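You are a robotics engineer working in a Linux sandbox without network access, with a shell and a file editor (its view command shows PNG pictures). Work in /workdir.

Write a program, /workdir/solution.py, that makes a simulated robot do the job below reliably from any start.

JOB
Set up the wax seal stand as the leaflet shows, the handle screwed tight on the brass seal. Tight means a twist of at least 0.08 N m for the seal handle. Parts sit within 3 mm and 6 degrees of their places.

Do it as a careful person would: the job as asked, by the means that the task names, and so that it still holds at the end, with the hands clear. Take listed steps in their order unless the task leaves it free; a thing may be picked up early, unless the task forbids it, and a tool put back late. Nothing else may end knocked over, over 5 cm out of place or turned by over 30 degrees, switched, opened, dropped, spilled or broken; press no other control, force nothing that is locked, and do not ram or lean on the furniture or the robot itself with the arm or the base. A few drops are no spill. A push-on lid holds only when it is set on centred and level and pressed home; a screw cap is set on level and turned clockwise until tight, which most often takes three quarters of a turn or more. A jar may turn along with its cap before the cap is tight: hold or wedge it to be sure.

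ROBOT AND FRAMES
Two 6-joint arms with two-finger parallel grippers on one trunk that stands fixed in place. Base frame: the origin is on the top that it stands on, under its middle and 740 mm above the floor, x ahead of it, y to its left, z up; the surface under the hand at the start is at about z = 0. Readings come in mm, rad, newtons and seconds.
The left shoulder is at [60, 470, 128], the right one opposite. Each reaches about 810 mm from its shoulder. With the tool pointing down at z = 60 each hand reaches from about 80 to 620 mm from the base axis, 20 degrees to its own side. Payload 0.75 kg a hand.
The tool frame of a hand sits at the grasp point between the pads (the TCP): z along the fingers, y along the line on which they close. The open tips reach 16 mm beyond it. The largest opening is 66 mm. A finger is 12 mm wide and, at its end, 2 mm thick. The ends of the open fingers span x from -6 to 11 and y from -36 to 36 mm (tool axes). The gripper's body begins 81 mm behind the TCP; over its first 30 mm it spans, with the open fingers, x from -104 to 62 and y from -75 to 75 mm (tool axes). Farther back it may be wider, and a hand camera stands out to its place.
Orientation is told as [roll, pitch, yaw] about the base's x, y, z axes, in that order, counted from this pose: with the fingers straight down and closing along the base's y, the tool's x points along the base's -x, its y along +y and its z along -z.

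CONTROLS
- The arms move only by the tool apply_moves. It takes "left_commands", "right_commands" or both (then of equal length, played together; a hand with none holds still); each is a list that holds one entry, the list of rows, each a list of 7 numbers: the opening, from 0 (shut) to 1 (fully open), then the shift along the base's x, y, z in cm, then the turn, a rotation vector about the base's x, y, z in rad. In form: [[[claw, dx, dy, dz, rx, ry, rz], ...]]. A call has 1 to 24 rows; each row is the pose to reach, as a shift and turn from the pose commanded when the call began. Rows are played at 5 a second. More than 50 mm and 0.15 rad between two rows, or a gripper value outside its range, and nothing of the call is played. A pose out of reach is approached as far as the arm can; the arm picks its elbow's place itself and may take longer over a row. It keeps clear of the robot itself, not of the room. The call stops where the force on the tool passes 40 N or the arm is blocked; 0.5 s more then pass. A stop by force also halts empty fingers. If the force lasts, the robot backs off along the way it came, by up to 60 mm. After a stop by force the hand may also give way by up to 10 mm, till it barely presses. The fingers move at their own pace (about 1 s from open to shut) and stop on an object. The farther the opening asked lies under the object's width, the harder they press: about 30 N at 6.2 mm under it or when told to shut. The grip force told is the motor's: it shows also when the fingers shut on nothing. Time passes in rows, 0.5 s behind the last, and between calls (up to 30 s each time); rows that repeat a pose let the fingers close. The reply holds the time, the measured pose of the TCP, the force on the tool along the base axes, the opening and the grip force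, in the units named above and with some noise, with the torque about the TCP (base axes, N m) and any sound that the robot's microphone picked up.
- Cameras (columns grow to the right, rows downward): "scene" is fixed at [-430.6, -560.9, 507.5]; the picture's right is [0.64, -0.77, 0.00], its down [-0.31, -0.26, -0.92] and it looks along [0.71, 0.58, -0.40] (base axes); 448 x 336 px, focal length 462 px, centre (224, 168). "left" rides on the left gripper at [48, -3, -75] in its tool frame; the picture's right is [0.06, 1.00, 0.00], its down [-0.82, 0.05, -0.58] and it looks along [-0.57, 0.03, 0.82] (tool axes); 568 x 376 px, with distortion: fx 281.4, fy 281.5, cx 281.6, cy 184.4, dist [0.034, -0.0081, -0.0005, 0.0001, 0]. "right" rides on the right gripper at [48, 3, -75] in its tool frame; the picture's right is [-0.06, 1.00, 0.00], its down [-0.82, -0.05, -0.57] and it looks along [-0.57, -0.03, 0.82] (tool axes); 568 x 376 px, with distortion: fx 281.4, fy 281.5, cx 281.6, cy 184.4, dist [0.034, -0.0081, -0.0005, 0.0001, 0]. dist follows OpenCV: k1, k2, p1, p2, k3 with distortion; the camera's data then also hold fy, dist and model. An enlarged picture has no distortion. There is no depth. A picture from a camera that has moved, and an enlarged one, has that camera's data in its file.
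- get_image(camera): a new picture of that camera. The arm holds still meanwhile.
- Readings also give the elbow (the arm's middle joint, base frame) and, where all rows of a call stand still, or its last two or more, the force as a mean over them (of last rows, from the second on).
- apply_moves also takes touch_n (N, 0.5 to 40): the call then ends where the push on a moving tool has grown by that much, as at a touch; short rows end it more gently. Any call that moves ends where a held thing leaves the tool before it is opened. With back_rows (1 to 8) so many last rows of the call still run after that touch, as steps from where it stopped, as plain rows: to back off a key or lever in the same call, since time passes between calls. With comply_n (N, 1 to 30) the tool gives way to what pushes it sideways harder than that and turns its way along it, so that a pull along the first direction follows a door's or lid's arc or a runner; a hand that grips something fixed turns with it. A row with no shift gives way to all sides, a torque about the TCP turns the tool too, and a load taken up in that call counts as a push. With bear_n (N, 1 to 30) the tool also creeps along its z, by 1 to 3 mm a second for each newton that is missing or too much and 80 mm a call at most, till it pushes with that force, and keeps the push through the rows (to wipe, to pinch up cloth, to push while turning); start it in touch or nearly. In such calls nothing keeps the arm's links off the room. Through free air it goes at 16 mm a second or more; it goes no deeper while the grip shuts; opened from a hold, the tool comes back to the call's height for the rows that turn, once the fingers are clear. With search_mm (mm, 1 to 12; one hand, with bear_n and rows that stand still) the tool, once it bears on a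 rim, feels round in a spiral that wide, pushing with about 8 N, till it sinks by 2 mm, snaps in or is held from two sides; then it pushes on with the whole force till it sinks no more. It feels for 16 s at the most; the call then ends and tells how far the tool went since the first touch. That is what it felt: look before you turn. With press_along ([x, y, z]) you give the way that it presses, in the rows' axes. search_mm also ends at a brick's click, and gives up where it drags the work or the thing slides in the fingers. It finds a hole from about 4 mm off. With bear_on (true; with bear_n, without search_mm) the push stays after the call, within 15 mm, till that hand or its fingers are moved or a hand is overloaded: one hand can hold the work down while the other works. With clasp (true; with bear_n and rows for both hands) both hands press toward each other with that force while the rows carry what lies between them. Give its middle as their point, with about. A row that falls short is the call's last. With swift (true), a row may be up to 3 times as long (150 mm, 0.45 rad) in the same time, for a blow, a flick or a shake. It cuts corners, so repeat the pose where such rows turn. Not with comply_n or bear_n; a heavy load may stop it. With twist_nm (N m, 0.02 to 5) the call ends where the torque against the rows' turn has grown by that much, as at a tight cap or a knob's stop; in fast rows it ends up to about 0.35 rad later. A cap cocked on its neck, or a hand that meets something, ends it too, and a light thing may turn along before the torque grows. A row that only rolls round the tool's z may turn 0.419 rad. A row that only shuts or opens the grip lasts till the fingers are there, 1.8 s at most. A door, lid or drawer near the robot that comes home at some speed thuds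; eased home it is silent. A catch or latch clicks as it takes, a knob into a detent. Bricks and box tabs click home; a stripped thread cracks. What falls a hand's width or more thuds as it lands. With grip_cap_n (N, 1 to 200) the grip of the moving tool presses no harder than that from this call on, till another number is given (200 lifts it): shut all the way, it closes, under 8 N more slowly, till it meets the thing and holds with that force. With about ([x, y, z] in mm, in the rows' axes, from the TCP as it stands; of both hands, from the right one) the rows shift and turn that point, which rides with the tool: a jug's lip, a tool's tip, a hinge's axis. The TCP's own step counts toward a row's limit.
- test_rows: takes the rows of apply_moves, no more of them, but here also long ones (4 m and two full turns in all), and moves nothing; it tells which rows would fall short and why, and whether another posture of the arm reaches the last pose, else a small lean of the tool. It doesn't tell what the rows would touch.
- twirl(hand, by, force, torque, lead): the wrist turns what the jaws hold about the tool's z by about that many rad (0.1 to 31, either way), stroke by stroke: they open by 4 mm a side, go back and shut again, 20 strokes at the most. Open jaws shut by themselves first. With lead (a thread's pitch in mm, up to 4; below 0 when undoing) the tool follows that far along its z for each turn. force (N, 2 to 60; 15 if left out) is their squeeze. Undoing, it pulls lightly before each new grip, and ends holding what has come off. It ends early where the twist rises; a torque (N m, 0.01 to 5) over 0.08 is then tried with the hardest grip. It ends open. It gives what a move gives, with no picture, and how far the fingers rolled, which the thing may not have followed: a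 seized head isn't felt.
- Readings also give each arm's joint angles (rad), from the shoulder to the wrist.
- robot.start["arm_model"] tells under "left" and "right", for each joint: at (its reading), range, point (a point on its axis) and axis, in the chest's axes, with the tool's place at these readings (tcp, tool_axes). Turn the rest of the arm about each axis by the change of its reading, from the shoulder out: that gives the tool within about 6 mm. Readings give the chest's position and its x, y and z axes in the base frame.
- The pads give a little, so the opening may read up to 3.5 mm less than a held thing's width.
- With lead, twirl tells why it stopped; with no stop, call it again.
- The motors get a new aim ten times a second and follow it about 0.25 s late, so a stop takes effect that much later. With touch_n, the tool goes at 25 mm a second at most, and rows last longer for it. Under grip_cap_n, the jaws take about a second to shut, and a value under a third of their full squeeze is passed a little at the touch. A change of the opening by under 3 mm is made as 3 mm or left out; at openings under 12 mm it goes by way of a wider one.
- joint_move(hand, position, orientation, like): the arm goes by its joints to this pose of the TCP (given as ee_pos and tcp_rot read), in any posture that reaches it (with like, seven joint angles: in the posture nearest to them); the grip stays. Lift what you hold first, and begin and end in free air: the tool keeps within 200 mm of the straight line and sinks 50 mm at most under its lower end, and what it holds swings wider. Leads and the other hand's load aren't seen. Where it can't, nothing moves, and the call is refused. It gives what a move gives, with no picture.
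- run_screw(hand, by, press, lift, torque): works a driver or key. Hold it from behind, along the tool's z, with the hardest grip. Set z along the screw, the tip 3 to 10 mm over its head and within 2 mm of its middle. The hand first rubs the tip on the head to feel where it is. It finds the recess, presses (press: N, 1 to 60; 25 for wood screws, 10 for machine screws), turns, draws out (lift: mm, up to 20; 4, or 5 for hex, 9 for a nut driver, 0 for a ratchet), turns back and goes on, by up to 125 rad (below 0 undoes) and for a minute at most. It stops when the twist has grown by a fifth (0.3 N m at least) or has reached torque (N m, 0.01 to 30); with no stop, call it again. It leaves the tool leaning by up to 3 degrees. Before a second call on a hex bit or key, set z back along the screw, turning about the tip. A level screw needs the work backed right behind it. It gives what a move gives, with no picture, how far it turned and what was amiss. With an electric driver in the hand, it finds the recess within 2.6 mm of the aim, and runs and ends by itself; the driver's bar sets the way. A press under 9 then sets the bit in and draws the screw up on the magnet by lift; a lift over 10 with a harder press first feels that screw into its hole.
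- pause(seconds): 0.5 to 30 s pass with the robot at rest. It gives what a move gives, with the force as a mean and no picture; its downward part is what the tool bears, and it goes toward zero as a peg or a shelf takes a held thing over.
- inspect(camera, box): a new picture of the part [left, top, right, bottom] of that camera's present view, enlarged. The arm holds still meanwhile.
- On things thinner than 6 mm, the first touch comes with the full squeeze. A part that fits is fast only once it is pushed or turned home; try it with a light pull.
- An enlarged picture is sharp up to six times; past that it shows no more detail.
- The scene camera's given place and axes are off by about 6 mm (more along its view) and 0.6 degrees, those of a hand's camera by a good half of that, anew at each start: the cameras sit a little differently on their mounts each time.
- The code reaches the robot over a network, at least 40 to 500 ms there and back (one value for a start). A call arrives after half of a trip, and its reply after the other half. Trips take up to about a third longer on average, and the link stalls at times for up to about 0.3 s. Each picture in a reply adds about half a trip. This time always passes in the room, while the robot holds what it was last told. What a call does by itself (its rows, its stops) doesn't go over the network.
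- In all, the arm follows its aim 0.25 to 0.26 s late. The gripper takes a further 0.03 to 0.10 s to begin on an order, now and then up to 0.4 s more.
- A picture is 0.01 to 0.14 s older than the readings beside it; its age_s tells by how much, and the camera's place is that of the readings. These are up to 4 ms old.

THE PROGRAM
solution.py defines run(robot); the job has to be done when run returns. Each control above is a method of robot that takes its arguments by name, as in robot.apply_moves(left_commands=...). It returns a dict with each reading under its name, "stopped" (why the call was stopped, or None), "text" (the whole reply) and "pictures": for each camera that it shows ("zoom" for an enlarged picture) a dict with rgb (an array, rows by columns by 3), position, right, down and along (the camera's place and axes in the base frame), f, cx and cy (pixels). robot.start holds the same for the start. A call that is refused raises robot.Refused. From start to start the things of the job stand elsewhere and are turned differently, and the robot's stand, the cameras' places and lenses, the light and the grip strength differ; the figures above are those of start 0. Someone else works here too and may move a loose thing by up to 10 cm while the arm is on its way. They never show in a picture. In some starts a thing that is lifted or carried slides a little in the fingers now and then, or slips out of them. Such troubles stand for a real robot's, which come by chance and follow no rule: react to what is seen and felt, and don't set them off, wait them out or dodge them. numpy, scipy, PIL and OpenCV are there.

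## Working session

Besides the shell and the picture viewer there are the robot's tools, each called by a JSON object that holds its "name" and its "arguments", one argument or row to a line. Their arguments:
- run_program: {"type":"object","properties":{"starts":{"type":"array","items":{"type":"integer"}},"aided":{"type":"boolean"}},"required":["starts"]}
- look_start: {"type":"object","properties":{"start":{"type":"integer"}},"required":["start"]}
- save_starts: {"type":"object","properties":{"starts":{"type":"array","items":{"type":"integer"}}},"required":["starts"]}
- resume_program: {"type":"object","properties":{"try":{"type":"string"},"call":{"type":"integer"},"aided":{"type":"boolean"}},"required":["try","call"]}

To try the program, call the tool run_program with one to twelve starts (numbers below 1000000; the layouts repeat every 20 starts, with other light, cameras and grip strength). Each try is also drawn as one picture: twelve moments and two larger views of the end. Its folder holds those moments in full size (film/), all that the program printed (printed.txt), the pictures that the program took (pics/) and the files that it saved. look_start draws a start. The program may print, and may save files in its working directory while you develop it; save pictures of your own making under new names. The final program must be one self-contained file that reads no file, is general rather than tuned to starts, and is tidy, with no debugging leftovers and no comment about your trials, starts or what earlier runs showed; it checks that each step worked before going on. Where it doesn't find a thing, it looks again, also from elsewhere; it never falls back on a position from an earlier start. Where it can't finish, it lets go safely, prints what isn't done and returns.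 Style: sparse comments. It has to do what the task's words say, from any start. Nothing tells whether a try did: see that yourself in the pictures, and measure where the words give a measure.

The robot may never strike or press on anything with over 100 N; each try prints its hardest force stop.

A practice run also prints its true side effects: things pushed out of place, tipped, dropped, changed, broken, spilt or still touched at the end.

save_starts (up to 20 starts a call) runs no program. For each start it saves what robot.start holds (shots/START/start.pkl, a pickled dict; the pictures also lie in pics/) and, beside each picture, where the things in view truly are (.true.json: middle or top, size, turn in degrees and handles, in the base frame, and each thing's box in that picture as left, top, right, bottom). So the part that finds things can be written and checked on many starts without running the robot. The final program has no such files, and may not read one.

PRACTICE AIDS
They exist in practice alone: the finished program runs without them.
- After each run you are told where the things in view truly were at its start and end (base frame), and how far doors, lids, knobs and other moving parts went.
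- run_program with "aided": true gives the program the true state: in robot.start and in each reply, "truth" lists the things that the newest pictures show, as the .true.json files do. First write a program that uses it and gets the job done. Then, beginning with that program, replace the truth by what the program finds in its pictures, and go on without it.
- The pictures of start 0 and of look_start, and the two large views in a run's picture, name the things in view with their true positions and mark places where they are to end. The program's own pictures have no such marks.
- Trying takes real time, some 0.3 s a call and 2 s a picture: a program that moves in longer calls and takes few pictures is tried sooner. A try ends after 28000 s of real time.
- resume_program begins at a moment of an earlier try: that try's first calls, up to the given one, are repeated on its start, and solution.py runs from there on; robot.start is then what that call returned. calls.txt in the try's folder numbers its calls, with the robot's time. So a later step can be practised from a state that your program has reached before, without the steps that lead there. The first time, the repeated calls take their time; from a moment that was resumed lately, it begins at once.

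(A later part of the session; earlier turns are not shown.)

```bash
cd /workdir && cat src/d_parts.py src/e_room.py
```

```text
# How far a part may lie from a guess: shifts in mm, turns in rad.
LOOSE = [10, 10, 4, 0.15, 0.15, 0.3]
# How far off an outline its edge is sought, round by round.
REACHES = np.array([9, 8, 6, 5, 4, 3, 2, 1.4, 1, 0.7, 0.5])
FREE_MAT = np.array([0, -180, MAT_Z])


def ring(radius, z, at=(0, 0), count=32):
    a = np.arange(count) * 2 * np.pi / count
    return np.c_[at[0] + radius * np.cos(a), at[1] + radius * np.sin(a), np.full(count, float(z))]


def turned(*profile, at=(0, 0), count=32):
    return np.concatenate([ring(radius, z, at, count) for radius, z in profile])


def square(half, z):
    return np.array([[half, half, z], [-half, half, z], [-half, -half, z], [half, -half, z]], float)


def outward(loop):
    normals = unit((np.roll(loop, -1, 0) - loop)[:, ::-1] * [1, -1])
    return normals * np.sign(((loop - loop.mean(0)) * normals).sum())


def beyond(uv, loop):
    """How far the points lie outside a convex loop."""
    return ((uv[:, None] - loop) * outward(loop)).sum(-1).max(1)


def find_edges(view, uv, normals, colours, reach):
    """Offset along each normal to the likeliest edge, its clearness, and whether the colour ends there."""
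    step = max(0.5, reach / 25)
    t = np.arange(-reach - 4 * step, reach + 4.1 * step, step)
    line = uv[:, None] + normals[:, None] * t[:, None]
    beside = normals[:, None, ::-1] * [1.5, -1.5]
    tones = sum(view.sample(view.tones, line + k * beside) for k in (-1, 0, 1)) / 3
    slope = norm(tones[:, 3:] - tones[:, :-3])
    own = np.take_along_axis(view.pick(view.colours, line), colours[:, None, None], 2)[..., 0]
    ends = cv2.blur(own[:, :-7] - own[:, 7:], (3, 1))
    left, here, right = slope[:, 1:-3], slope[:, 2:-2], slope[:, 3:-1]
    t = t[3:-4] + step / 2
    score = np.minimum(here, 1.5 + 0.1 * here) * (0.3 + np.maximum(ends, -0.2)) * np.exp(-1.5 * (t / reach) ** 2)
    score *= (here >= left) & (here >= right) & view.shows(line[:, 3:-4])
    best = np.arange(len(uv)), score.argmax(1)
    shift = 0.5 * (left - right)[best] / np.minimum((left - 2 * here + right)[best], -1e-6)
    return t[best[1]] + step * shift, np.minimum(here[best], 1) * (score[best] > 0), ends[best]


def tilt(pose):
    return angle(pose.R[..., 2], Z)


class Shape:
    """Convex pieces and rims (closed lines on its top or bottom), each with the colour inside it."""

    def __init__(self, pieces, rims=(), counts=lambda points: True, window=()):
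        self.pieces, self.rims, self.counts, self.window = pieces, list(rims), counts, window
        self.points = np.concatenate([points for points, _ in pieces or rims])
        inner = [points + share * (np.roll(points, len(points) * k // 4, 0) - points)
                 for points, _ in pieces for share, k in ((0.25, 1), (0.5, 1), (0.75, 1), (0.3, 2), (0.5, 2))]
        self.body = np.concatenate([self.points] + inner)
        self.middle = (self.points.min(0) + self.points.max(0)) / 2

    def outline(self, view, pose, count=160):
        """Points of the shape on its outlines in the view, their normals there, and the colours inside."""
        loops = []
        for points, colour in self.pieces:
            uv = view.project(pose(points))
            hull = cv2.convexHull(uv.astype(np.float32), returnPoints=False)[:, 0]
            loops.append((points[hull], uv[hull], colour))
        depths = [norm(pose(points).mean(0) - view.cam.p) for points, _ in self.pieces]
        height = (view.cam.p - pose(self.middle[None])[0]) @ pose.R[:, 2]
        loops += [(points, view.project(pose(points)), colour) for points, colour in self.rims
                  if (height > 20 if points[0, 2] >= self.middle[2] else height < -20)]
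        sides = [norm(np.roll(uv, -1, 0) - uv) + 1e-6 for _, uv, _ in loops]
        normals = [outward(uv) for _, uv, _ in loops]
        spacing, found = sum(side.sum() for side in sides) / count, []
        for k, (points, uv, colour) in enumerate(loops):
            ends = np.cumsum(sides[k])
            s = np.arange(spacing / 2, ends[-1], spacing)
            j = np.searchsorted(ends, s)
            back = ((ends[j] - s) / sides[k][j])[:, None]
            points = points[j] * back + np.roll(points, -1, 0)[j] * (1 - back)
            uv = view.project(pose(points))
            keep = view.shows(uv) & self.counts(view.frame(pose(points)))
            if k < len(self.pieces):
                free = [beyond(uv, loops[i][1]) > 1 for i, (_, other) in enumerate(self.pieces)
                        if i != k and (other == colour or depths[i] < depths[k])]
                through = [beyond(uv, view.project(pose(rim))) < -1.5 for rim in self.window]
                keep &= np.all(free, 0) | (np.all(through, 0) if through else False)
            found.append(np.c_[points, normals[k][j], np.full(len(j), colour)][keep])
        found = np.concatenate(found)
        return found[:, :3], found[:, 3:5], found[:, 5].astype(int)

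    def fit(self, views, guess, sd, wide=5, fine=0.7, resting=False):
        """The pose that lays the outlines on the pictures' edges, and the share of them that it explains."""
        pose, hold = guess, np.diag(1 / np.array(sd, float) ** 2)
        start = guess(self.middle[None])[0]
        for reach in REACHES[(REACHES <= wide) & (REACHES >= fine)]:
            middle = pose(self.middle[None])[0]
            info, pull = hold.copy(), hold @ np.r_[start - middle, pose.to(guess)[3:]]
            hits = total = 0
            for view in views:
                points, normals, colours = self.outline(view, pose)
                if len(points) < 8:
                    continue
                points = pose(points)
                uv, scale = view.project(points), view.f / norm(middle - view.cam.p)
                pixels = max(reach * scale, 2)
                miss, clear, ends = find_edges(view, uv, normals, colours, pixels)
                g = np.stack([((view.project(points + 0.01 * e) - uv) * normals).sum(1) * 100 for e in np.eye(3)], 1)
                J = np.c_[g, np.cross(points - middle, g)]
                w = clear * (0.5 + np.maximum(ends, 0)) / (1 + (2 * miss / pixels) ** 2) ** 2
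                w /= 4 * (0.5 + (0.1 * pixels) ** 2 + (0.15 * scale) ** 2)
                info, pull = info + (J.T * w) @ J, pull + (J.T * w) @ miss
                hits += (clear * (0.6 + 0.4 * (ends > 0.25)) * (np.abs(miss) < 0.6 + 0.3 * scale)).sum()
                total += len(miss)
            if resting:
                points = pose(self.body)
                lowest, above = points[(points[:, 2] - ground_level(points, 1.5)).argmin()], self.lowest(pose)
                J = np.r_[Z, np.cross(lowest - middle, Z)]
                w = 4 / (1 + (above / (reach if above > 0 else max(reach, 4))) ** 2) ** 2
                info, pull = info + w * np.outer(J, J), pull - w * J * above
            step = np.linalg.solve(info, pull)
            pose = Pose(middle + step[:3], rot(step[3:])) @ Pose(pose.p - middle, pose.R)
        return pose, hits / (total + 20)


class Rest:
    """A way in which a part can lie, pitched by so many degrees with a point of its axis over the origin.

    It is spotted from afar by its `blob`: colour, radius and height. The ends of a `long` one
    may lie at different heights.
    """

    def __init__(self, pitch, blob, yaws, over=0, long=False, roll=0):
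        self.pose = Pose(R=rot(Y * pitch * DEG) @ rot(Z * roll * DEG)) @ Pose(-Z * over)
        self.blob, self.yaws, self.long = blob, yaws, long


class Part(Shape):
    """A loose part. It looks the same after a turn of `repeat` degrees about its axis; a `mark` tells its top."""

    def __init__(self, name, pieces, rims, repeat, rests, window=(), mark=None):
        super().__init__(pieces, rims, lambda points: STAND.distance(points) > 0.3, window)
        self.name, self.repeat, self.rests, self.mark = name, repeat * DEG, rests, mark

    def lowest(self, poses, margin=1.5):
        """Height of the lowest point over the ground."""
        points = poses(self.body)
        return (points[..., 2] - ground_level(points, margin)).min(-1)

    def dropped(self, poses):
        return poses.moved(np.multiply.outer(-self.lowest(poses), Z))

    def laid(self, rest, spot, yaw):
        """The pose in which it settles at this spot."""
        pitches = np.arange(-12, 21, 2) if rest.long else np.zeros(1)
        poses = Pose([*spot, 0], rot(Z * yaw * DEG)) @ Pose(np.outer(0 * pitches, Z), rot(np.outer(pitches * DEG, Y)))
        poses = self.dropped(poses @ rest.pose)
        return poses[poses(self.middle[None])[:, 0, 2].argmin()]

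    def on_mat(self, rests):
        return [self.laid(rest, FREE_MAT[:2], 0) for rest in rests]

    def rolled(self, pose):
        """The same pose of a part that does not stand level, with its x axis pointing downmost."""
        if abs(pose.R[2, 2]) > 0.99 or self is SPOON:
            return pose
        roll = np.arctan2(-pose.R[2, 1], -pose.R[2, 0])
        return pose @ Pose(R=rot(Z * self.repeat * np.round(roll / self.repeat)))

    def guesses(self, rest, spot):
        """Poses in which it could lie with its blob over this spot."""
        poses = [self.laid(rest, spot, yaw) for yaw in rest.yaws]
        for middle, half in ((MAT_MID, MAT_HALF), (0, STAND_HALF)):
            beyond = np.abs(spot - middle) - half
            k = beyond.argmax()
            if abs(beyond[k] - 3) < 12 and not rest.long:
                tip = np.cross(Z, np.eye(3)[k] * np.sign(spot - middle)[k]) * 20 * DEG
                poses += [self.dropped(pose.moved(turn=tip)) for pose in poses]
        return poses

    def spots(self, rest, views, count):
        """Places where the views show a blob of its colour and size."""
        colour, radius, height = rest.blob
        cells = np.moveaxis(np.mgrid[-400:201:2.5, -440:441:2.5], 0, -1)
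        points = np.concatenate([cells, ground_level(cells)[..., None] + height], -1)
        sums, weights = np.zeros((2,) + cells.shape[:2])
        for view in views:
            uv, ray = view.project(points), points - view.cam.p
            w = view.shows(uv) * (ray[..., 2] / norm(ray)) ** 4 * (300 / np.maximum(norm(ray), 200)) ** 2
            sums, weights = sums + w * view.pick(view.colours[..., colour], uv), weights + w
        seen = sums / (weights + 0.05) * (np.abs(cells) > STAND_HALF).any(-1) ** (colour == PALE)
        r = norm(np.moveaxis(np.mgrid[-16:17, -16:17], 0, -1)) * 2.5
        inside, around = r <= radius, (r > radius + 3) & (r < radius + 11)
        score = cv2.filter2D(seen, -1, inside / inside.sum() - 1.5 * around / around.sum())
        peaks = (score >= cv2.dilate(score, np.ones((9, 9)))) & (score > 0.1)
        return cells[peaks][np.argsort(-score[peaks])[:count]]

    def tint(self, views, pose):
        """How well the colours within its outline agree."""
        sums = count = 0
        for view in views:
            for points, colour in self.pieces + self.rims[:1]:
                uv = view.project(pose(0.3 * points.mean(0) + 0.7 * points)[::max(len(points) // 12, 1)])
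                seen = view.pick(view.colours, uv[view.shows(uv)])
                glare = 0.25 * seen[:, PALE] * (colour in (GOLD, COPPER))
                shade = 0.25 * seen[:, GREY] * (colour == PALE and abs(pose.R[2, 2]) < 0.5)
                sums, count = sums + (seen[:, colour] + glare + shade).sum(), count + len(seen)
        return sums / (count + 3)

    def apart(self, a, b):
        """How far its shape in one pose stands off that in the other."""
        return norm(a(self.points)[:, None] - b(self.points)).min(1).max()

    def shown(self, view, pose):
        return view.shows(view.project(pose(self.points))).mean()

    def best_views(self, views, pose, count):
        worth = [self.shown(view, pose) ** 2 * view.f / norm(view.cam.p - pose.p) for view in views]
        return [views[k] for k in np.argsort(worth)[::-1][:count] if worth[k] > 0.4 * max(worth)]

    def follow(self, views, guess, sd=LOOSE, wide=5, fine=0.7):
        """Its pose near the guess, level if it seems to lie so, and how well that fits."""
        pose, share = self.fit(views, guess, sd, wide, fine, resting=True)
        pose = self.rolled(pose)
        for rest in self.rests:
            up = pose.R @ rest.pose.R[2]
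            if not rest.long and angle(up, Z) < 16 * DEG:
                middle, turn = pose(self.middle[None])[0], unit(np.cross(up, Z)) * angle(up, Z)
                level = self.dropped(Pose(middle, rot(turn)) @ pose.moved(-middle))
                borne = ground_level(middle, 2) >= ground_level(level(self.points), 1.5).max()
                if borne and abs(level.p[2] - pose.p[2]) < 4:
                    flat = self.fit(views, level, [5, 5, 0.1, 0.002, 0.002, 0.2], 3)
                    pose, share = flat if flat[1] > share - 0.12 else (pose, share)
                break
        share *= np.interp(self.lowest(pose, 6), [-7, -4], [0.5, 1])
        return pose, share * min(0.3 + 3 * self.tint(views, pose), 1) * self.marked(views, pose)

    def marked(self, views, pose):
        """How far the enlarged views bear out that its top is where the pose has it."""
        return self.mark([view for view in views if view.f > 500], pose) if self.mark else 1

    def measure(self, views, guess):
        """Its pose in close views. Unless it clearly lies the usual way up, all others are tried."""
        fits = [self.follow(views, guess)]
        pose, share = fits[0]
        if share < 0.62 or angle(pose.R @ self.rests[0].pose.R[2], Z) > 35 * DEG:
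            middle, dice = pose(self.middle[None])[0], np.random.default_rng(0)
            for rest in self.rests:
                for yaw in np.arange(0, 360, 12) * DEG:
                    R = rot(dice.normal(0, [0.2, 0.2, 0.01])) @ rot(Z * yaw) @ rest.pose.R
                    other = self.dropped(Pose(middle + dice.normal(0, 2, 3), R) @ Pose(-self.middle))
                    other, score = self.follow(views, other, [10, 10, 6, 0.3, 0.3, 0.3], 8)
                    fits.append((other, score - 0.04))
        pose, share = best_fit(fits)
        if self is STOVE and abs(pose.R[2, 2]) > 0.9:
            pose = pose @ stove_turn([view.within(pose) for view in views])
        return pose, share

    def gripped(self, views, guess, fresh):
        """Its pose between the fingers, in views within the tool. It takes a clearly better fit to show a slide."""
        def score(fit):
            return fit[1] * self.marked(views, fit[0])

        if self is STOVE:
            guess = guess @ stove_turn([view.within(guess) for view in views])
        slack = np.array([1.5, 0.5, 1.5, 0.03, 0.1, 0.05])
        hold, share = self.fit(views, guess, slack if fresh else slack * ([0.15] * 5 + [0.7]), 3, 0.5)
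        if self is SPOON:
            roll, share = spoon_roll([view.within(hold) for view in views])
            hold = hold @ roll
        slides = [(Pose(Z * down, rot(Y * turn * DEG)) @ guess, slack * [2, 1, 2, 1, 1, 1], 4)
                  for down in (-3, 0, 4, 8, 12) for turn in range(-16, 17, 8)]
        slides.append((guess, slack * [5, 2, 5, 2, 3, 2], 9))
        for starts, doubt, gain in (([(guess, slack, 3)], 0.8, 0.08), (slides, 0.62, 0.12)):
            so_far = score((hold, share))
            if so_far < doubt:
                slid = max((self.fit(views, *start, 0.5) for start in starts), key=score)
                hold, share = slid if score(slid) > so_far + gain else (hold, share)
        return hold, share

    def find_at(self, views, rest, spot):
        guesses = self.guesses(rest, spot)
        near = self.best_views(views, guesses[0], 3)
        guesses.sort(key=lambda pose: -self.tint(near, pose))
        fits = [self.follow(near, guess, LOOSE, 8, 1) for guess in guesses[:3 if rest.long else 6]]
        return best_fit(fits)

    def find(self, views, toppled=False):
        """Its likeliest pose in the views, or None, and the share of its outline that fits."""
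        fits = [(None, 0)]
        for rest in self.rests if toppled else self.rests[:1]:
            spots = self.spots(rest, views, 4)
            for spot in list(spots) + [spot + step for spot in spots[:2] for step in ring(8, 0, count=5)[:, :2]]:
                fits.append(self.find_at(views, rest, spot))
                if fits[-1][1] > 0.55:
                    break
        return best_fit(fits)


def shows_wick(view, face):
    scale, shade = view.f / norm(view.cam.p - face.p), np.log(view.rgb.mean(2) + 10)
    dots = np.abs(cv2.GaussianBlur(shade, (0, 0), 0.35 * scale) - cv2.GaussianBlur(shade, (0, 0), 0.9 * scale))
    inner = view.pick(dots, view.project(face(turned(*[(r / 2, z) for r in range(1, 6) for z in (15, 17)]))))
    outer = view.pick(dots, view.project(face(turned(*[(r, 15) for r in range(6, 13)]))))
    return inner.max() > 4 * np.percentile(outer, 90) + 0.012


def wick_mark(views, pose):
    """The wick shows as a dot on the tea light's top, and there is none on its bottom."""
    verdicts = []
    for view in views:
        side = unit(view.cam.p - pose.p - 8 * pose.R[:, 2]) @ pose.R[:, 2]
        if abs(side) > 0.2:
            face = pose if side > 0 else pose @ Pose(Z * 16, rot(X * np.pi))
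            verdicts.append(1 if shows_wick(view, face) == (side > 0) else 0.3)
    return max(verdicts, default=1 if tilt(pose) < 45 * DEG else 0.96)


def stud_mark(views, pose):
    views = [view for view in views if angle(view.cam.p - pose.p, pose.R[:, 2]) < 65 * DEG]
    if not views:
        return 1 if tilt(pose) < 45 * DEG else 0.88
    return min(0.3 + 2.5 * STUD.fit(views, pose, [0.5] * 3 + [0.01] * 3, 1, 0.5)[1], 1)


def spoon_roll(views):
    """How the spoon has rolled about its round grip, in views within its supposed pose."""
    guesses = [Pose(R=rot(X * roll * DEG)) for roll in (0, -7, 7)]
    return best_fit(SPOON.fit(views, guess, [0.3, 0.5, 0.3, 0.1, 0.01, 0.01], 3, 0.5) for guess in guesses)


def stove_turn(views):
    """How the stove is turned about its axis, by where its legs show, in views within its supposed pose."""
    turns = Pose(np.zeros((90, 3)), rot(np.outer(np.arange(-45, 45) * DEG, Z)))
    legs, score = turns(turned(*[(25.5, z) for z in range(2, 40, 2)], count=4)), 0
    for view in views:
        ray, uv = legs - view.cam.p, view.project(legs)
        radii = np.array([norm((legs + ray * ((z - legs[..., 2:]) / ray[..., 2:]))[..., :2]) for z in (41, 53)])
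        free = ((radii > 31).all(0) | (radii < 13).all(0) | (view.cam.p[2] < 0)) & view.shows(uv)
        left, right = (view.sample(view.tones, view.project(legs + k * unit(np.cross(ray, Z)))) for k in (-4, 4))
        middle = view.sample(view.tones, uv)
        bar = np.sqrt(np.clip(((middle - left) * (middle - right)).sum(-1), 0, 4))
        score += (bar * (0.3 + view.pick(view.colours, uv)[..., COPPER]) * free).sum(1)
    score = sum(np.roll(score, k) for k in range(-2, 3)) / 5
    best = score.argmax()
    clear = score[best] > max(1.8 * np.roll(score, -best)[10:-9].max(), 6)
    return turns[best] if clear and abs(best - 45) > 2 else Pose()


STUD = Shape([(turned((4, 17.5), (4, 24), (3, 25)), GOLD)], [(ring(3, 25), GOLD)])
LEGS = 25.5 * np.array([[1, 0], [0, 1], [-1, 0], [0, -1]])
SQUARE_POCKET = np.array([0, -68, 0])
TEA_LIGHT = Part(
    "tea light", [(turned((18, 0), (19.05, 1.25), (19.05, 15.9)), PALE)],
    [(ring(19.1, 15.9), PALE), (ring(18, 0), PALE), (ring(19.05, 1.4), PALE)], 1,
    [Rest(0, (PALE, 18, 16), [0]), Rest(180, (PALE, 18, 16), [0]), Rest(90, (PALE, 13, 25), range(0, 360, 15), 8)],
    mark=wick_mark)
# Upside down, it rests on its wax rather than on the cup's thin rim.
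TEA_LIGHT.body[:, 2] = np.minimum(TEA_LIGHT.body[:, 2], 15)
STOVE = Part(
    "stove", [(turned((29.05, 41), (29.05, 53)), COPPER)]
    + [(turned((1.8, 0.2), (2.42, 1.2), (2.42, 41), at=at, count=12), COPPER) for at in LEGS],
    [(ring(29.05, 53), COPPER), (ring(15, 53), DARK)], 90,
    [Rest(0, (COPPER, 28, 53), range(0, 90, 15)), Rest(180, (COPPER, 28, 12), range(0, 90, 15)),
     Rest(78, (COPPER, 18, 32), range(0, 360, 10), 45, True, 45)], window=[ring(15, 53), ring(15, 48)])
SPOON = Part(
    "spoon", [(turned((9.9, -12.8), (15.6, -6.4), (17.6, 0)), GOLD),
              (turned((1.6, 19), (1.6, 45), count=12)[:, [2, 0, 1]], GOLD),
              (turned((4.8, 45), (6.25, 49), (6.25, 101), (3.8, 105))[:, [2, 0, 1]], BROWN)],
    [(ring(15.8, 0), WAX)], 360,
    [Rest(0, (WAX, 15, 14), range(0, 360, 5), 0, True), Rest(180, (GOLD, 16, 8), range(0, 360, 5), 0, True)])
SEAL = Part(
    "seal", [(np.r_[square(11, 0), square(12.05, 1), square(12.05, 17)], GOLD),
             (turned((4, 17), (4, 24), (3, 25)), GOLD)],
    [(square(12.05, 17), GOLD)], 90,
    [Rest(0, (GOLD, 13, 14), [0, 30, 60]), Rest(90, (GOLD, 13, 16), range(0, 360, 20), 10),
     Rest(139, (GOLD, 13, 16), range(0, 360, 20), 9)], mark=stud_mark)
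HANDLE = Part(
    "handle", [(turned((8, 0), (8, 12)), GOLD), (turned((8.45, 12), (6.7, 28.4)), BROWN),
               (turned((7, 28.4), (13, 46), (13, 62), (7, 69)), BROWN)], [(ring(7, 69), BROWN)], 1,
    [Rest(90, (BROWN, 13, 13), range(0, 360, 10), 51, True), Rest(0, (BROWN, 13, 55), [0])])
PARTS = [TEA_LIGHT, STOVE, SPOON, SEAL, HANDLE]
STAND_TOP = Shape([], [(ring(3.1, STAND_Z, at, 16), DARK) for at in LEGS]
                  + [(ring(19.65, STAND_Z), GREY), (square(12.5, STAND_Z) + SQUARE_POCKET, GREY),
                     (square(1, STAND_Z) * [*STAND_HALF, 1], PALE)])
FINGERTIPS = Shape([(points, DARK) for points in finger_points(FULL_OPENING, FINGER[[0, 3]])],
                   counts=lambda points: points[:, 2] > -6)


class Block:
    """An obstacle: a box whose edges along its own z are rounded."""

    def __init__(self, middle, half, rounding=0.0, R=np.eye(3)):
        self.pose, self.half, self.rounding = Pose(middle, R), np.array(half, float), rounding

    def at(self, pose):
        pose = pose @ self.pose
        return Block(pose.p, self.half, self.rounding, pose.R)

    def distance(self, points):
        d = np.abs((points - self.pose.p) @ self.pose.R) - self.half
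        flat = d[..., :2] + self.rounding
        side = norm(np.maximum(flat, 0)) + np.minimum(flat.max(-1), 0) - self.rounding
        return np.hypot(np.maximum(side, 0), np.maximum(d[..., 2], 0)) + np.minimum(np.maximum(side, d[..., 2]), 0)


def drum(middle, radius, half_length, R=np.eye(3)):
    return Block(middle, [radius, radius, half_length], radius, R)


GROUND = [Block([0, 0, -100], [2000, 2000, 100]), Block([*MAT_MID, 0], [*MAT_HALF, MAT_Z])]
STAND = Block([0, 0, 0], [*STAND_HALF, STAND_Z])
FORK = [drum([0, 78, 50], 5, 25), Block([0, 78, 80], [11, 4, 7])]
PEG_AND_REST = [drum([-28, -218, 9], 4.5, 10), Block([-56, 234, 10], [14, 5, 10])]
# The leaflet leans back from its foot. As long as no part lies there, all room behind the mat is kept out of.
LEAFLET = Block([150, 0, 140], [150, 230, 170]).at(Pose(-4 * X, rot(Y * 23 * DEG)))
REAR = Block([150, 0, 140], [150, 600, 170]).at(Pose(160 * X, rot(Y * 23 * DEG)))
# The trunk and the shoulders, in the base frame.
ROBOT = [drum([8, 0, 0], 52, 58), drum([8, 0, 0], 36, 120), drum([-15, 0, 0], 35, 500)]
ROBOT += [drum([60, y, 0], radius, height) for y in (470, -470) for radius, height in ((105, 40), (75, 170))]
# How far an arm may lean out past its own base; there is a wall on the right.
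ELBOW_ROOM = {"left": 120, "right": 55}
LOW_PARTS = Block([0, 0, 0], [600, 600, 36])
BULK = {TEA_LIGHT: [drum([0, 0, 8], 19, 8)],
        STOVE: [drum([0, 0, 26.5], 29, 26.5)],
        SPOON: [drum([0, 0, -6], 17.6, 6.5), Block([30, 0, 0], [16, 2, 2]),
                drum([75, 0, 0], 6.3, 30, rot(Y * 90 * DEG))],
        SEAL: [Block([0, 0, 8.5], [12, 12, 8.5]), drum([0, 0, 21], 4, 4)],
        HANDLE: [drum([0, 0, 18], 8, 18), drum([0, 0, 52], 13, 17)]}


def ground_level(points, margin=0.0):
    """Height of table, mat, stand or pocket under the points; the margin shrinks what is raised."""
    xy = points[..., :2]
    on_mat, on_stand = (np.abs(xy - MAT_MID) < MAT_HALF - margin).all(-1), (np.abs(xy) < STAND_HALF - margin).all(-1)
    in_pocket = (norm(xy) < 19.65 + margin) | (np.abs(xy - SQUARE_POCKET[:2]) < 12.5 + margin).all(-1)
    return np.select([in_pocket, on_stand, on_mat], [POCKET_Z, STAND_Z, MAT_Z], 0.0)


def find_leaflet(views):
    """The room that the leaflet takes, by where the bare table is seen to end behind the mat."""
    options = np.mgrid[144:270:2, -12:13].reshape(2, -1).T
    feet = Pose(options[:, :1] * X, rot(options[:, 1:] * DEG * Z))
    line, steps, seen = np.outer(np.arange(-400, 401, 10), Y), 0, 0.5
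    for view in views:
        before, behind = (view.project(feet(line + X * k)) for k in (-4, 5))
        shown, wood = view.shows(before) & view.shows(behind), view.colours[..., WOOD]
        steps, seen = steps + shown * (view.pick(wood, before) - view.pick(wood, behind)), seen + shown
    score = cv2.blur(steps / seen, (43, 1), borderType=cv2.BORDER_CONSTANT)
    foot, middle = np.unravel_index(score.argmax(), score.shape)
    return LEAFLET.at(feet[foot] @ Pose(line[middle])) if score.max() > 0.5 else REAR


def gap(points, blocks):
    return reduce(np.minimum, (block.distance(points) for block in blocks))


def hand_balls(width):
    fingers = np.concatenate(finger_points(width))
    return np.r_[np.c_[fingers, np.zeros(len(fingers))], BODY]


def arm_balls(arm, q):
    """Middles of balls along the forearm and the hand, for keeping the arms apart."""
    tool, _, joints = arm.chain(q)
    elbow, wrist = joints[..., 2, :], joints[..., 4, :]
    forearm = np.stack([elbow + (wrist - elbow) * k for k in (0, 0.25, 0.5, 0.75)], -2)
    return arm.base()(forearm), arm.base()(tool(np.r_[BODY[:, :3], [[0, 0, -45], [0, 0, -10]]]))


def spare_reach(q):
    """How much farther the arm could stretch."""
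    return 606 * (1 - np.cos((q[..., 2] - STRAIGHT) / 2))


def shoulder_gap(arm, q):
    """About how far the hand stays from where the robot would stop it short of its own shoulder."""
    foot = drum(arm.points[1] * [1, 1, 0], 112, 66)
    return (foot.distance(arm.chain(q)[0](np.outer([0, -45, -95], Z))) - [38, 61, 79]).min(-1)


def clearance(arm, q, blocks, width, other=None, load=None):
    """Least gap between the arm (with a load of points in the tool's frame) and its surroundings."""
    balls = hand_balls(width)
    if load is not None:
        balls = np.r_[balls, np.c_[load, np.zeros(len(load))]]
    forearm, hand = arm_balls(arm, q)
    mine = np.concatenate([forearm, hand], -2)
    beyond_base = arm.sign * (mine[..., 1] - arm.base()(arm.points)[1, 1])
    least = np.min([(gap(arm.tool(q)(balls[:, :3]), blocks) - balls[:, 3]).min(-1),
                    gap(forearm, blocks).min(-1) - 45, ELBOW_ROOM[arm.side] - beyond_base.max(-1)], axis=0)
    if other is not None:
        theirs = np.concatenate(arm_balls(other, other.q))
        least = np.minimum(least, norm(mine[..., None, :] - theirs).min((-1, -2)) - 100)
    return least
```

```bash
cd /workdir && sed -n 1,340p src/f_job.py
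```

```text
class Fitting:
    """How a part is held and where it goes.

    It is `width` wide between the fingers. The `seating` grasps put it in place, the `turning` ones
    only lay it elsewhere or another way up. It meets its seat `entry` above its goal, with this much
    `slack`, and any of the `turns` about the vertical will do there. It is aimed `drop` above its goal.
    """

    def __init__(self, width, seating, turning, goal, entry, slack, turns, drop=0.0):
        self.width, self.entry, self.slack, self.drop = width, entry, slack, drop
        self.seating = len(seating)
        self.grasps = Pose.stack([grasp for grasp, _ in seating + turning])
        self.costs = np.array([cost for _, cost in seating + turning])
        self.goals = Pose.stack([goal.moved(turn=Z * turn * DEG) for turn in turns])


def grasps_at(spot, depth, yaws, leans, cost=0, level=True, pad=3.0, roll=0):
    """Grasps with the fingertips that deep beyond the spot, each with its cost; `level` ones should not lean."""
    found = [(rot(X * roll * DEG) @ facing(yaw * DEG, lean * DEG), cost + level * (lean / 12) ** 2)
             for yaw in yaws for lean in leans]
    return [(Pose(spot - axes @ [pad, 0, FINGER[0, 0] - depth], axes), cost) for axes, cost in found]


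def turning_grasps(spot, depth, yaws, leans, cost=0):
    return grasps_at(spot, depth, yaws, [side * lean for lean in leans for side in (1, -1)], cost, False)


def gripped_width(part, grasp):
    """The handle is thinner at its ferrule."""
    return 16 if part is HANDLE and grasp(Z[None] * 10)[0, 2] < 30 else FITTINGS[part].width


LEANS, AROUND, SQUARELY = range(-24, 25, 12), range(0, 360, 20), range(0, 360, 90)
SEAL_HOME = SQUARE_POCKET + Z * POCKET_Z
# The thread's length, the turn of one stroke, and the twist aimed at beyond the wrist's friction.
THREAD, STROKE, TIGHT = 5.0, 2.5, 0.15
FITTINGS = {
    TEA_LIGHT: Fitting(
        38, grasps_at(Z * 10, 4.8, AROUND, LEANS) + grasps_at(Z * 12, 4, AROUND, LEANS, 4),
        turning_grasps(Z * 8.5, 4.5, [0, 180], [36, 45, 54, 90, 126, 135, 144])
        + grasps_at(Z * 4, 4, range(0, 360, 45), [180], level=False),
        Pose(Z * POCKET_Z), 7, 0.55, range(0, 360, 40), 2.5),
    STOVE: Fitting(
        58, grasps_at(Z * 47, 17, SQUARELY, LEANS)
        + grasps_at(Z * 47, 17, [yaw for yaw in range(0, 360, 15) if yaw % 90], LEANS, 1),
        turning_grasps(Z * 47, 12, range(0, 360, 15), [42])
        + turning_grasps(Z * 45, 4.5, range(45, 360, 90), [80, 122, 134, 180]),
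        Pose(Z * POCKET_Z), 7, 0.55, SQUARELY),
    SPOON: Fitting(
        12.5, [grasp for x, cost in ((56, 0), (50, 1), (63, 2), (94, 8))
               for grasp in grasps_at(X * x, 6, [180], range(-30, 31, 6), cost)],
        [grasp for x in (56, 70, 82, 95) for roll in (0, -18, 18)
         for grasp in grasps_at(X * x, 6 - abs(roll) / 7, [0, 180], LEANS, x / 20, roll=roll)]
        + [grasp for x in (66, 80) for grasp in turning_grasps(X * x, 4, [0, 180], [122, 130, 138, 160, 180])],
        Pose([0, 0, 82.3], rot(Z * 90 * DEG)), 11, 0.7, [0]),
    SEAL: Fitting(
        24, grasps_at(Z * 10, 5.3, SQUARELY, LEANS) + grasps_at(Z * 12, 4, SQUARELY, LEANS, 6),
        turning_grasps(Z * 9, 5, SQUARELY, [35, 45, 55, 90, 115, 135]),
        Pose(SEAL_HOME), 7, 0.5, SQUARELY, 3),
    HANDLE: Fitting(
        26, grasps_at(Z * 54, 14, range(0, 360, 30), [0], pad=0),
        grasps_at(Z * 54, 10, [0, 180], [-108, -96, -84, -72, -66, -60, -54, -48, -42, 50, 72, 90, 108], level=False)
        + grasps_at(Z * 54, 6, [-20, 20, 160, 200], [-108, -90, -72, -54, 72, 90, 108], 2, level=False)
        + grasps_at(Z * 7, 5, [0, 180], range(-126, -53, 12), 12, level=False),
        Pose(SEAL_HOME + Z * (17 + THREAD)), 3, 0.6, range(0, 360, 30)),
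}
# An overturned spoon is stood on its bowl like this, and falls the right way up.
STEEP = Rest(-64, None, [])
# Height of the first lift, height in the end, and share of the way toward free air.
WAYS_OUT = [(0, 0, 0), (47, 47, 0), (60, 60, 0), (74, 74, 0), (100, 100, 0), (47, 74, 0.4), (74, 74, 0.4),
            (130, 130, 0), (47, 105, 0.7), (105, 105, 0.4), (105, 105, 0.9), (150, 150, 0.6)]
# Points that the left hand looks at (x, y, yaw of the view); the right hand mirrors them.
SURVEY = [(80, 220, 20), (-100, 230, 170), (-80, 70, 120), (90, 50, 40)]
LOOKOUTS = [(-60, 200, 80), (80, 170, 80), (-90, 60, 60), (90, 40, 110), (-20, 330, 90), (-170, 170, 110),
            (-270, 220, 110), (120, 330, 20), (-150, 300, 130), (170, 140, 30)]
SPARE_SPOTS = [(x, side * y) for side in (1, -1) for x, y in ((-40, 160), (20, 200), (75, 150), (90, 45))]


def backed(pose, distance):
    """The pose drawn back along its own z."""
    return pose @ Pose(-Z * distance)


class Job:
    def __init__(self, robot):
        self.troubles = Trouble, ValueError, robot.Refused
        self.arms = [Arm(robot, "left"), Arm(robot, "right")]
        self.places, self.seated = {}, {}
        self.surveyed = self.tight = False
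        self.stand = Pose()
        self.leaflet = self.rear = REAR
        self.held = self.hold = self.carrier = None
        self.failures = {part: np.zeros((2, 1, len(FITTINGS[part].costs))) for part in PARTS}
        self.choice = None

    # Moving about

    def other(self, arm):
        return self.arms[arm is self.arms[0]]

    def room(self, arm, without=None):
        blocks = GROUND + [STAND, self.leaflet, self.rear] + FORK + PEG_AND_REST
        blocks += [block.at(arm.base()) for block in ROBOT]
        return blocks + [block.at(pose) for part, pose in self.places.items() if part is not without
                         for block in BULK[part]]

    def airspace(self, arm):
        """What to pass over, wherever the loose parts may have been put meanwhile."""
        blocks = self.room(arm, self.held) + [LOW_PARTS]
        if STOVE not in self.seated and self.held is not STOVE:
            middle = self.places[STOVE].p * [1, 1, 0] if STOVE in self.places else np.zeros(3)
            blocks.append(drum(middle, 130 if STOVE in self.places else 600, 62))
        return blocks

    def ways_out(self, arm, q, blocks, load):
        """Joint waypoints that lift the hand and draw it toward free air, each way with its clearance."""
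        tool, balls, ways = arm.tool(q), hand_balls(arm.width), []
        lowest = (tool(balls[:, :3])[:, 2] - balls[:, 3]).min()
        lowest = lowest if load is None else min(lowest, tool(load)[:, 2].min())
        inward, steps = (np.array([-10, arm.sign * 130, 0]) - tool.p) * [1, 1, 0], np.arange(1, 5)[:, None] / 4
        for first, level, pull in WAYS_OUT:
            lift, end = Z * max(first - lowest, 0), Z * max(level - lowest, 0) + pull * inward
            shifts = np.r_[steps * lift, lift + steps * (end - lift)]
            qs, ok = arm.solve(Pose(tool.p + shifts, np.broadcast_to(tool.R, (8, 3, 3))), q)
            if ok.all():
                least = clearance(arm, qs[3:], blocks, arm.width, self.other(arm), load).min()
                ways.append((qs, min(least, spare_reach(qs).min() - 5)))
        return [way for way in ways if way[1] > 2]

    def route(self, arm, start, goal):
        """Legs of joint waypoints that lift the hand, swing it over and lower it, or None."""
        load = self.hold(self.held.points[::3]) if self.held and arm is self.carrier else None
        blocks, best = self.airspace(arm), (0, None)
        outs, backs = (self.ways_out(arm, q, blocks, load) for q in (start, goal))
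        for i, k in sorted(np.ndindex(len(outs), len(backs)), key=lambda pair: sum(pair) + max(pair)):
            (out, first), (back, last) = outs[i], backs[k]
            if min(first, last) > best[0] + 2:
                swing = clearance(arm, np.linspace(out[-1], back[-1], 30), blocks, arm.width, self.other(arm), load)
                least = min(first, last, swing.min())
                if least > best[0] + 2:
                    best = least, [out, back[-1:], np.r_[back[::-1], [goal]]]
                if least > 9:
                    break
        return best[1]

    def travel(self, arm, goal):
        legs = self.route(arm, arm.q, goal)
        if legs is None:
            via = arm.solve(arm.base() @ Pose([290, arm.sign * 160, 200], facing(-arm.sign)))[0]
            via[5] = (arm.q[5] + goal[5]) / 2
            first, second = self.route(arm, arm.q, via), self.route(arm, via, goal)
            if first is None or second is None:
                raise Blocked("there is no free way for the %s arm" % arm.side)
            legs = first + second
        for leg in legs:
            if np.abs(leg[-1] - arm.q).max() > 0.02:
                steps = [q for q, before in zip(leg, np.r_[[arm.q], leg]) if np.abs(q - before).max() > 1e-3]
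                check(arm.follow(steps, 20 if self.held else 30))

    def park(self, arm):
        if np.abs(arm.parked() - arm.q).max() > 0.1:
            self.travel(arm, arm.parked())

    def aim(self, arm, point, distance, yaw, slant):
        """Points the hand's camera at the point, as nearly from the given side and slant as it can."""
        self.park(self.other(arm))
        options = np.array(list(product(range(0, 360, 15), range(-30, 31, 15), (1, 1.25))))
        axes = rot(Z * options[:, :1] * DEG) @ rot(Y * options[:, 1:2] * DEG) @ DOWN
        cams = Pose(0 * options, axes) @ arm.camera_mount()
        sight = cams.R @ unit(np.array([0, -0.28, 1]))
        q, ok = arm.solve(Pose(point - sight * distance * options[:, 2:] - cams.p, axes))
        ok &= (clearance(arm, q, self.airspace(arm), FULL_OPENING, self.other(arm)) > 14) & (spare_reach(q) > 22)
        cost = np.abs(angle(sight, -Z) / DEG - slant) / 10 + np.abs((options[:, 0] - yaw + 180) % 360 - 180) / 40
        cost += 3 * options[:, 2] + 4 * np.maximum(np.abs(q[:, 0]) - 1.8, 0)
        for goal in q[ok][np.argsort(cost[ok])[:5]]:
            with suppress(Blocked):
                self.travel(arm, goal)
                return arm.fix(arm.look())
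        return None

    # Finding things

    def find_mat(self, arm):
        check(self.other(arm).follow([self.other(arm).parked()]))
        for x, y, z, yaw, lean in ((250, 170, 210, 60, 20), (230, 190, 170, 75, 25), (280, 200, 240, 90, 25),
                                   (220, 170, 190, 30, 25), (260, 170, 150, 90, 5)):
            pose = arm.base() @ Pose([x, arm.sign * y, z], facing(-arm.sign * yaw * DEG, lean * DEG))
            check(arm.follow([arm.solve(pose)[0]]))
            view = arm.look()
            view.grey = arm.grey = first_cast(view)
            read, fix = view.cam, fix_on_mat(view, True, True)
            view.cam = fix[0] if fix else read
            offset = stand_offset(view) if fix else None
            if offset is not None:
                arm.cal[18:20] = arm.cal_mean[18:20] = arm.cal[18:20] + (view.cam.p - offset - read.p)[:2]
                arm.fixes.append((view.q, view.cam.moved(-offset), fix[1]))
                arm.calibrate()
                return view
        raise Lost("the mat was not found")

    def survey(self):
        first = [self.find_mat(arm) for arm in self.arms]
        views = []
        for arm, view in zip(self.arms, first):
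            own = [view] + [self.aim(arm, [x, arm.sign * y, 10], 290, -arm.sign * yaw, 15) for x, y, yaw in SURVEY]
            more = (self.aim(arm, [x, arm.sign * y, 10], 290, -arm.sign * yaw, 15) for x, y, yaw in LOOKOUTS[::-1])
            own = [view for view in own if view]
            while not arm.find_fingers(own):
                own.append(next(filter(None, more), None))
                if own[-1] is None:
                    raise Lost("the fingertips were not found in the %s camera" % arm.side)
            for view in own:
                arm.place_view(view)
            views += own
        self.leaflet, self.surveyed = find_leaflet(views), True
        for part in PARTS:
            pose, share = part.find(views)
            if share > 0.45:
                self.places[part] = pose
        for part in PARTS:
            if part not in self.places:
                with suppress(Lost):
                    self.search(part)

    def search(self, part, near=None):
        """Looks all over the table for a part, beginning where it was last."""
        self.places.pop(part, None)
        spots = [(x, side * y, -side * yaw) for x, y, yaw in LOOKOUTS for side in (1, -1)]
        if near is not None:
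            spots = [(*near[:2], -np.sign(near[1]) * 90)] + sorted(spots, key=lambda spot: norm(spot[:2] - near[:2]))
        for x, y, yaw in spots:
            view = self.aim(self.arms[int(y < 0)], [x, y, 10], 270, yaw, 22)
            pose, share = part.find([view], True) if view else (None, 0)
            if share > 0.5:
                self.places[part] = pose
                return
        raise Lost("the %s was not found" % part.name)

    def notice(self, arm, view):
        """Takes note of loose parts that the view shows in new places. Returns whether there are any."""
        moved = False
        for part, pose in list(self.places.items()):
            if part in self.seated or part is self.held:
                continue
            now, share = part.follow([view], pose) if part.shown(view, pose) > 0.5 else (None, 0)
            if share < 0.6:
                now, share = best_fit([(now, share), part.find([view])])
            if share > 0.55 and part.shown(view, now) > 0.6 and part.apart(now, pose) > 5:
                self.places[part] = part.measure([view, arm.zoom(view, now(part.points))], now)[0]
                moved |= part.apart(self.places[part], pose) > 5
        return moved

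    # Planning

    def efforts(self, arm, part, places, grasps):
        """Joint angles and effort (infinite where it cannot be done) for each place with each grasp."""
        tools = places[:, None] @ grasps
        qs, efforts = np.zeros(tools.p.shape[:2] + (6,)), np.full(tools.p.shape[:2], np.inf)
        index = np.argwhere((tools.R[..., 2, 2] < -0.24) & (np.abs(tools.R[..., 2, 1]) < 0.5))
        if len(index) == 0:
            return qs, efforts
        blocks, width = self.room(arm, part), min(FITTINGS[part].width + 8, FULL_OPENING)
        raised = [block for block in blocks if block not in GROUND + [STAND]]
        q, (bend, least) = None, np.full((2, len(index)), np.inf)
        for back, lift in ((0, 0), (45, 0), (0, 45)):
            near, ok = arm.solve(backed(tools[tuple(index.T)], back).moved(Z * lift), q)
            if not ok.any():
                return qs, efforts
            index, q, near = index[ok], (near if q is None else q)[ok], near[ok]
            bend = np.minimum(bend[ok], near[:, 2])
            least = np.minimum(least[ok], clearance(arm, near, raised, width) - 0.08 * (back + lift))
        least = np.minimum(least, clearance(arm, q, GROUND + [STAND], width) * 3 + 3)
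        limit = np.minimum(q - arm.limits[:, 0], arm.limits[:, 1] - q).min(-1)
        effort = 0.15 / np.maximum(limit, 0.05) + 8 / np.maximum(least, 0.5) + 0.25 / np.maximum(bend - 0.45, 0.05) ** 2
        effort += q[:, 3] ** 2 + 0.3 / q[:, 4] + 8 * tools.R[(*index.T, 2, 1)] ** 2
        effort += 2 * np.maximum(20 - shoulder_gap(arm, q), 0)
        qs[tuple(index.T)], efforts[tuple(index.T)] = q, np.where(least > 1, effort, np.inf)
        return qs, efforts

    def spare_places(self, part, lying):
        """Poses in which the part could be put down on free parts of the mat, lying in one of these ways."""
        lying = [pose.moved(-pose(part.middle[None])[0] * [1, 1, 0]) for pose in lying]
        poses = Pose.stack([Pose([*spot, 0], rot(Z * yaw * DEG)) @ pose
                            for spot in SPARE_SPOTS for yaw in range(0, 360, 30) for pose in lying])
        points = poses(part.points[::3])
        blocks = [block for block in self.room(self.arms[0], part) if block not in GROUND]
        return poses[(gap(points, blocks).min(-1) > 20) & (ground_level(points, 5) > 0).all(-1)]

    def plan(self, part):
        """The next move on the part's easiest way to its seat (arm, grasp, place, whether it is the last), or None."""
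        def either_arm(places, grasps):
            return (np.array(column) for column in zip(*[self.efforts(arm, part, places, grasps) for arm in self.arms]))

        fitting = FITTINGS[part]
        q_start, start = either_arm(Pose.stack([self.places[part]]), fitting.grasps)
        start += 5 * self.failures[part]
        overturned = part is SPOON and tilt(self.places[part]) > 90 * DEG
        if overturned:
            places = self.spare_places(part, part.on_mat([STEEP]))
            q_end, end = either_arm(places, fitting.grasps)
        else:
            places = fitting.goals
            q_end, end = either_arm(self.stand @ places.moved(Z * fitting.drop), fitting.grasps[:fitting.seating])
        best, spare = (np.inf, None), None
        for moves in range(1, 5):
            count = end.shape[2]
            swing = np.abs(q_end - q_start[:, :, :count]).sum(-1)
            total = start[..., :count] + fitting.costs[:count] + end + 0.3 * swing
            side, place, grasp = np.unravel_index(total.argmin(), total.shape)
            if total.min() < best[0]:
                last = moves == 1 and not overturned
                best = total.min(), (self.arms[side], fitting.grasps[grasp], places[place], last)
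                self.choice = part, (side, 0, grasp)
            if best[0] < 16 * moves or not np.isfinite(start).any():
                break
            if spare is None:
                places = self.spare_places(part, part.on_mat(part.rests))
                q_end, spare = either_arm(places, fitting.grasps)
            onward = (spare[..., :count] + fitting.costs[:count] + end.min(1, keepdims=True)).min((0, 2))
            end = spare + onward[:, None] + 6
        return best[1]

    # Taking parts

    def reach_for(self, part):
        """Brings a hand over the part, measuring it from two sides. Returns the plan for it."""
        for _ in range(7):
            if part not in self.places:
                self.search(part)
            plan = self.plan(part)
            if not plan and self.rear is REAR and self.places[part].p[0] > 100:
                self.rear = REAR.at(Pose(100 * X))
                plan = self.plan(part)
            arm = plan[0] if plan else self.arms[int(self.places[part].p[1] < 0)]
            if arm.opening < FULL_OPENING:
                check(arm.grip(FULL_OPENING))
            pose = self.places[part]
            middle, sight = pose(part.middle[None])[0], (pose @ plan[1]).R @ -X if plan else X
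```

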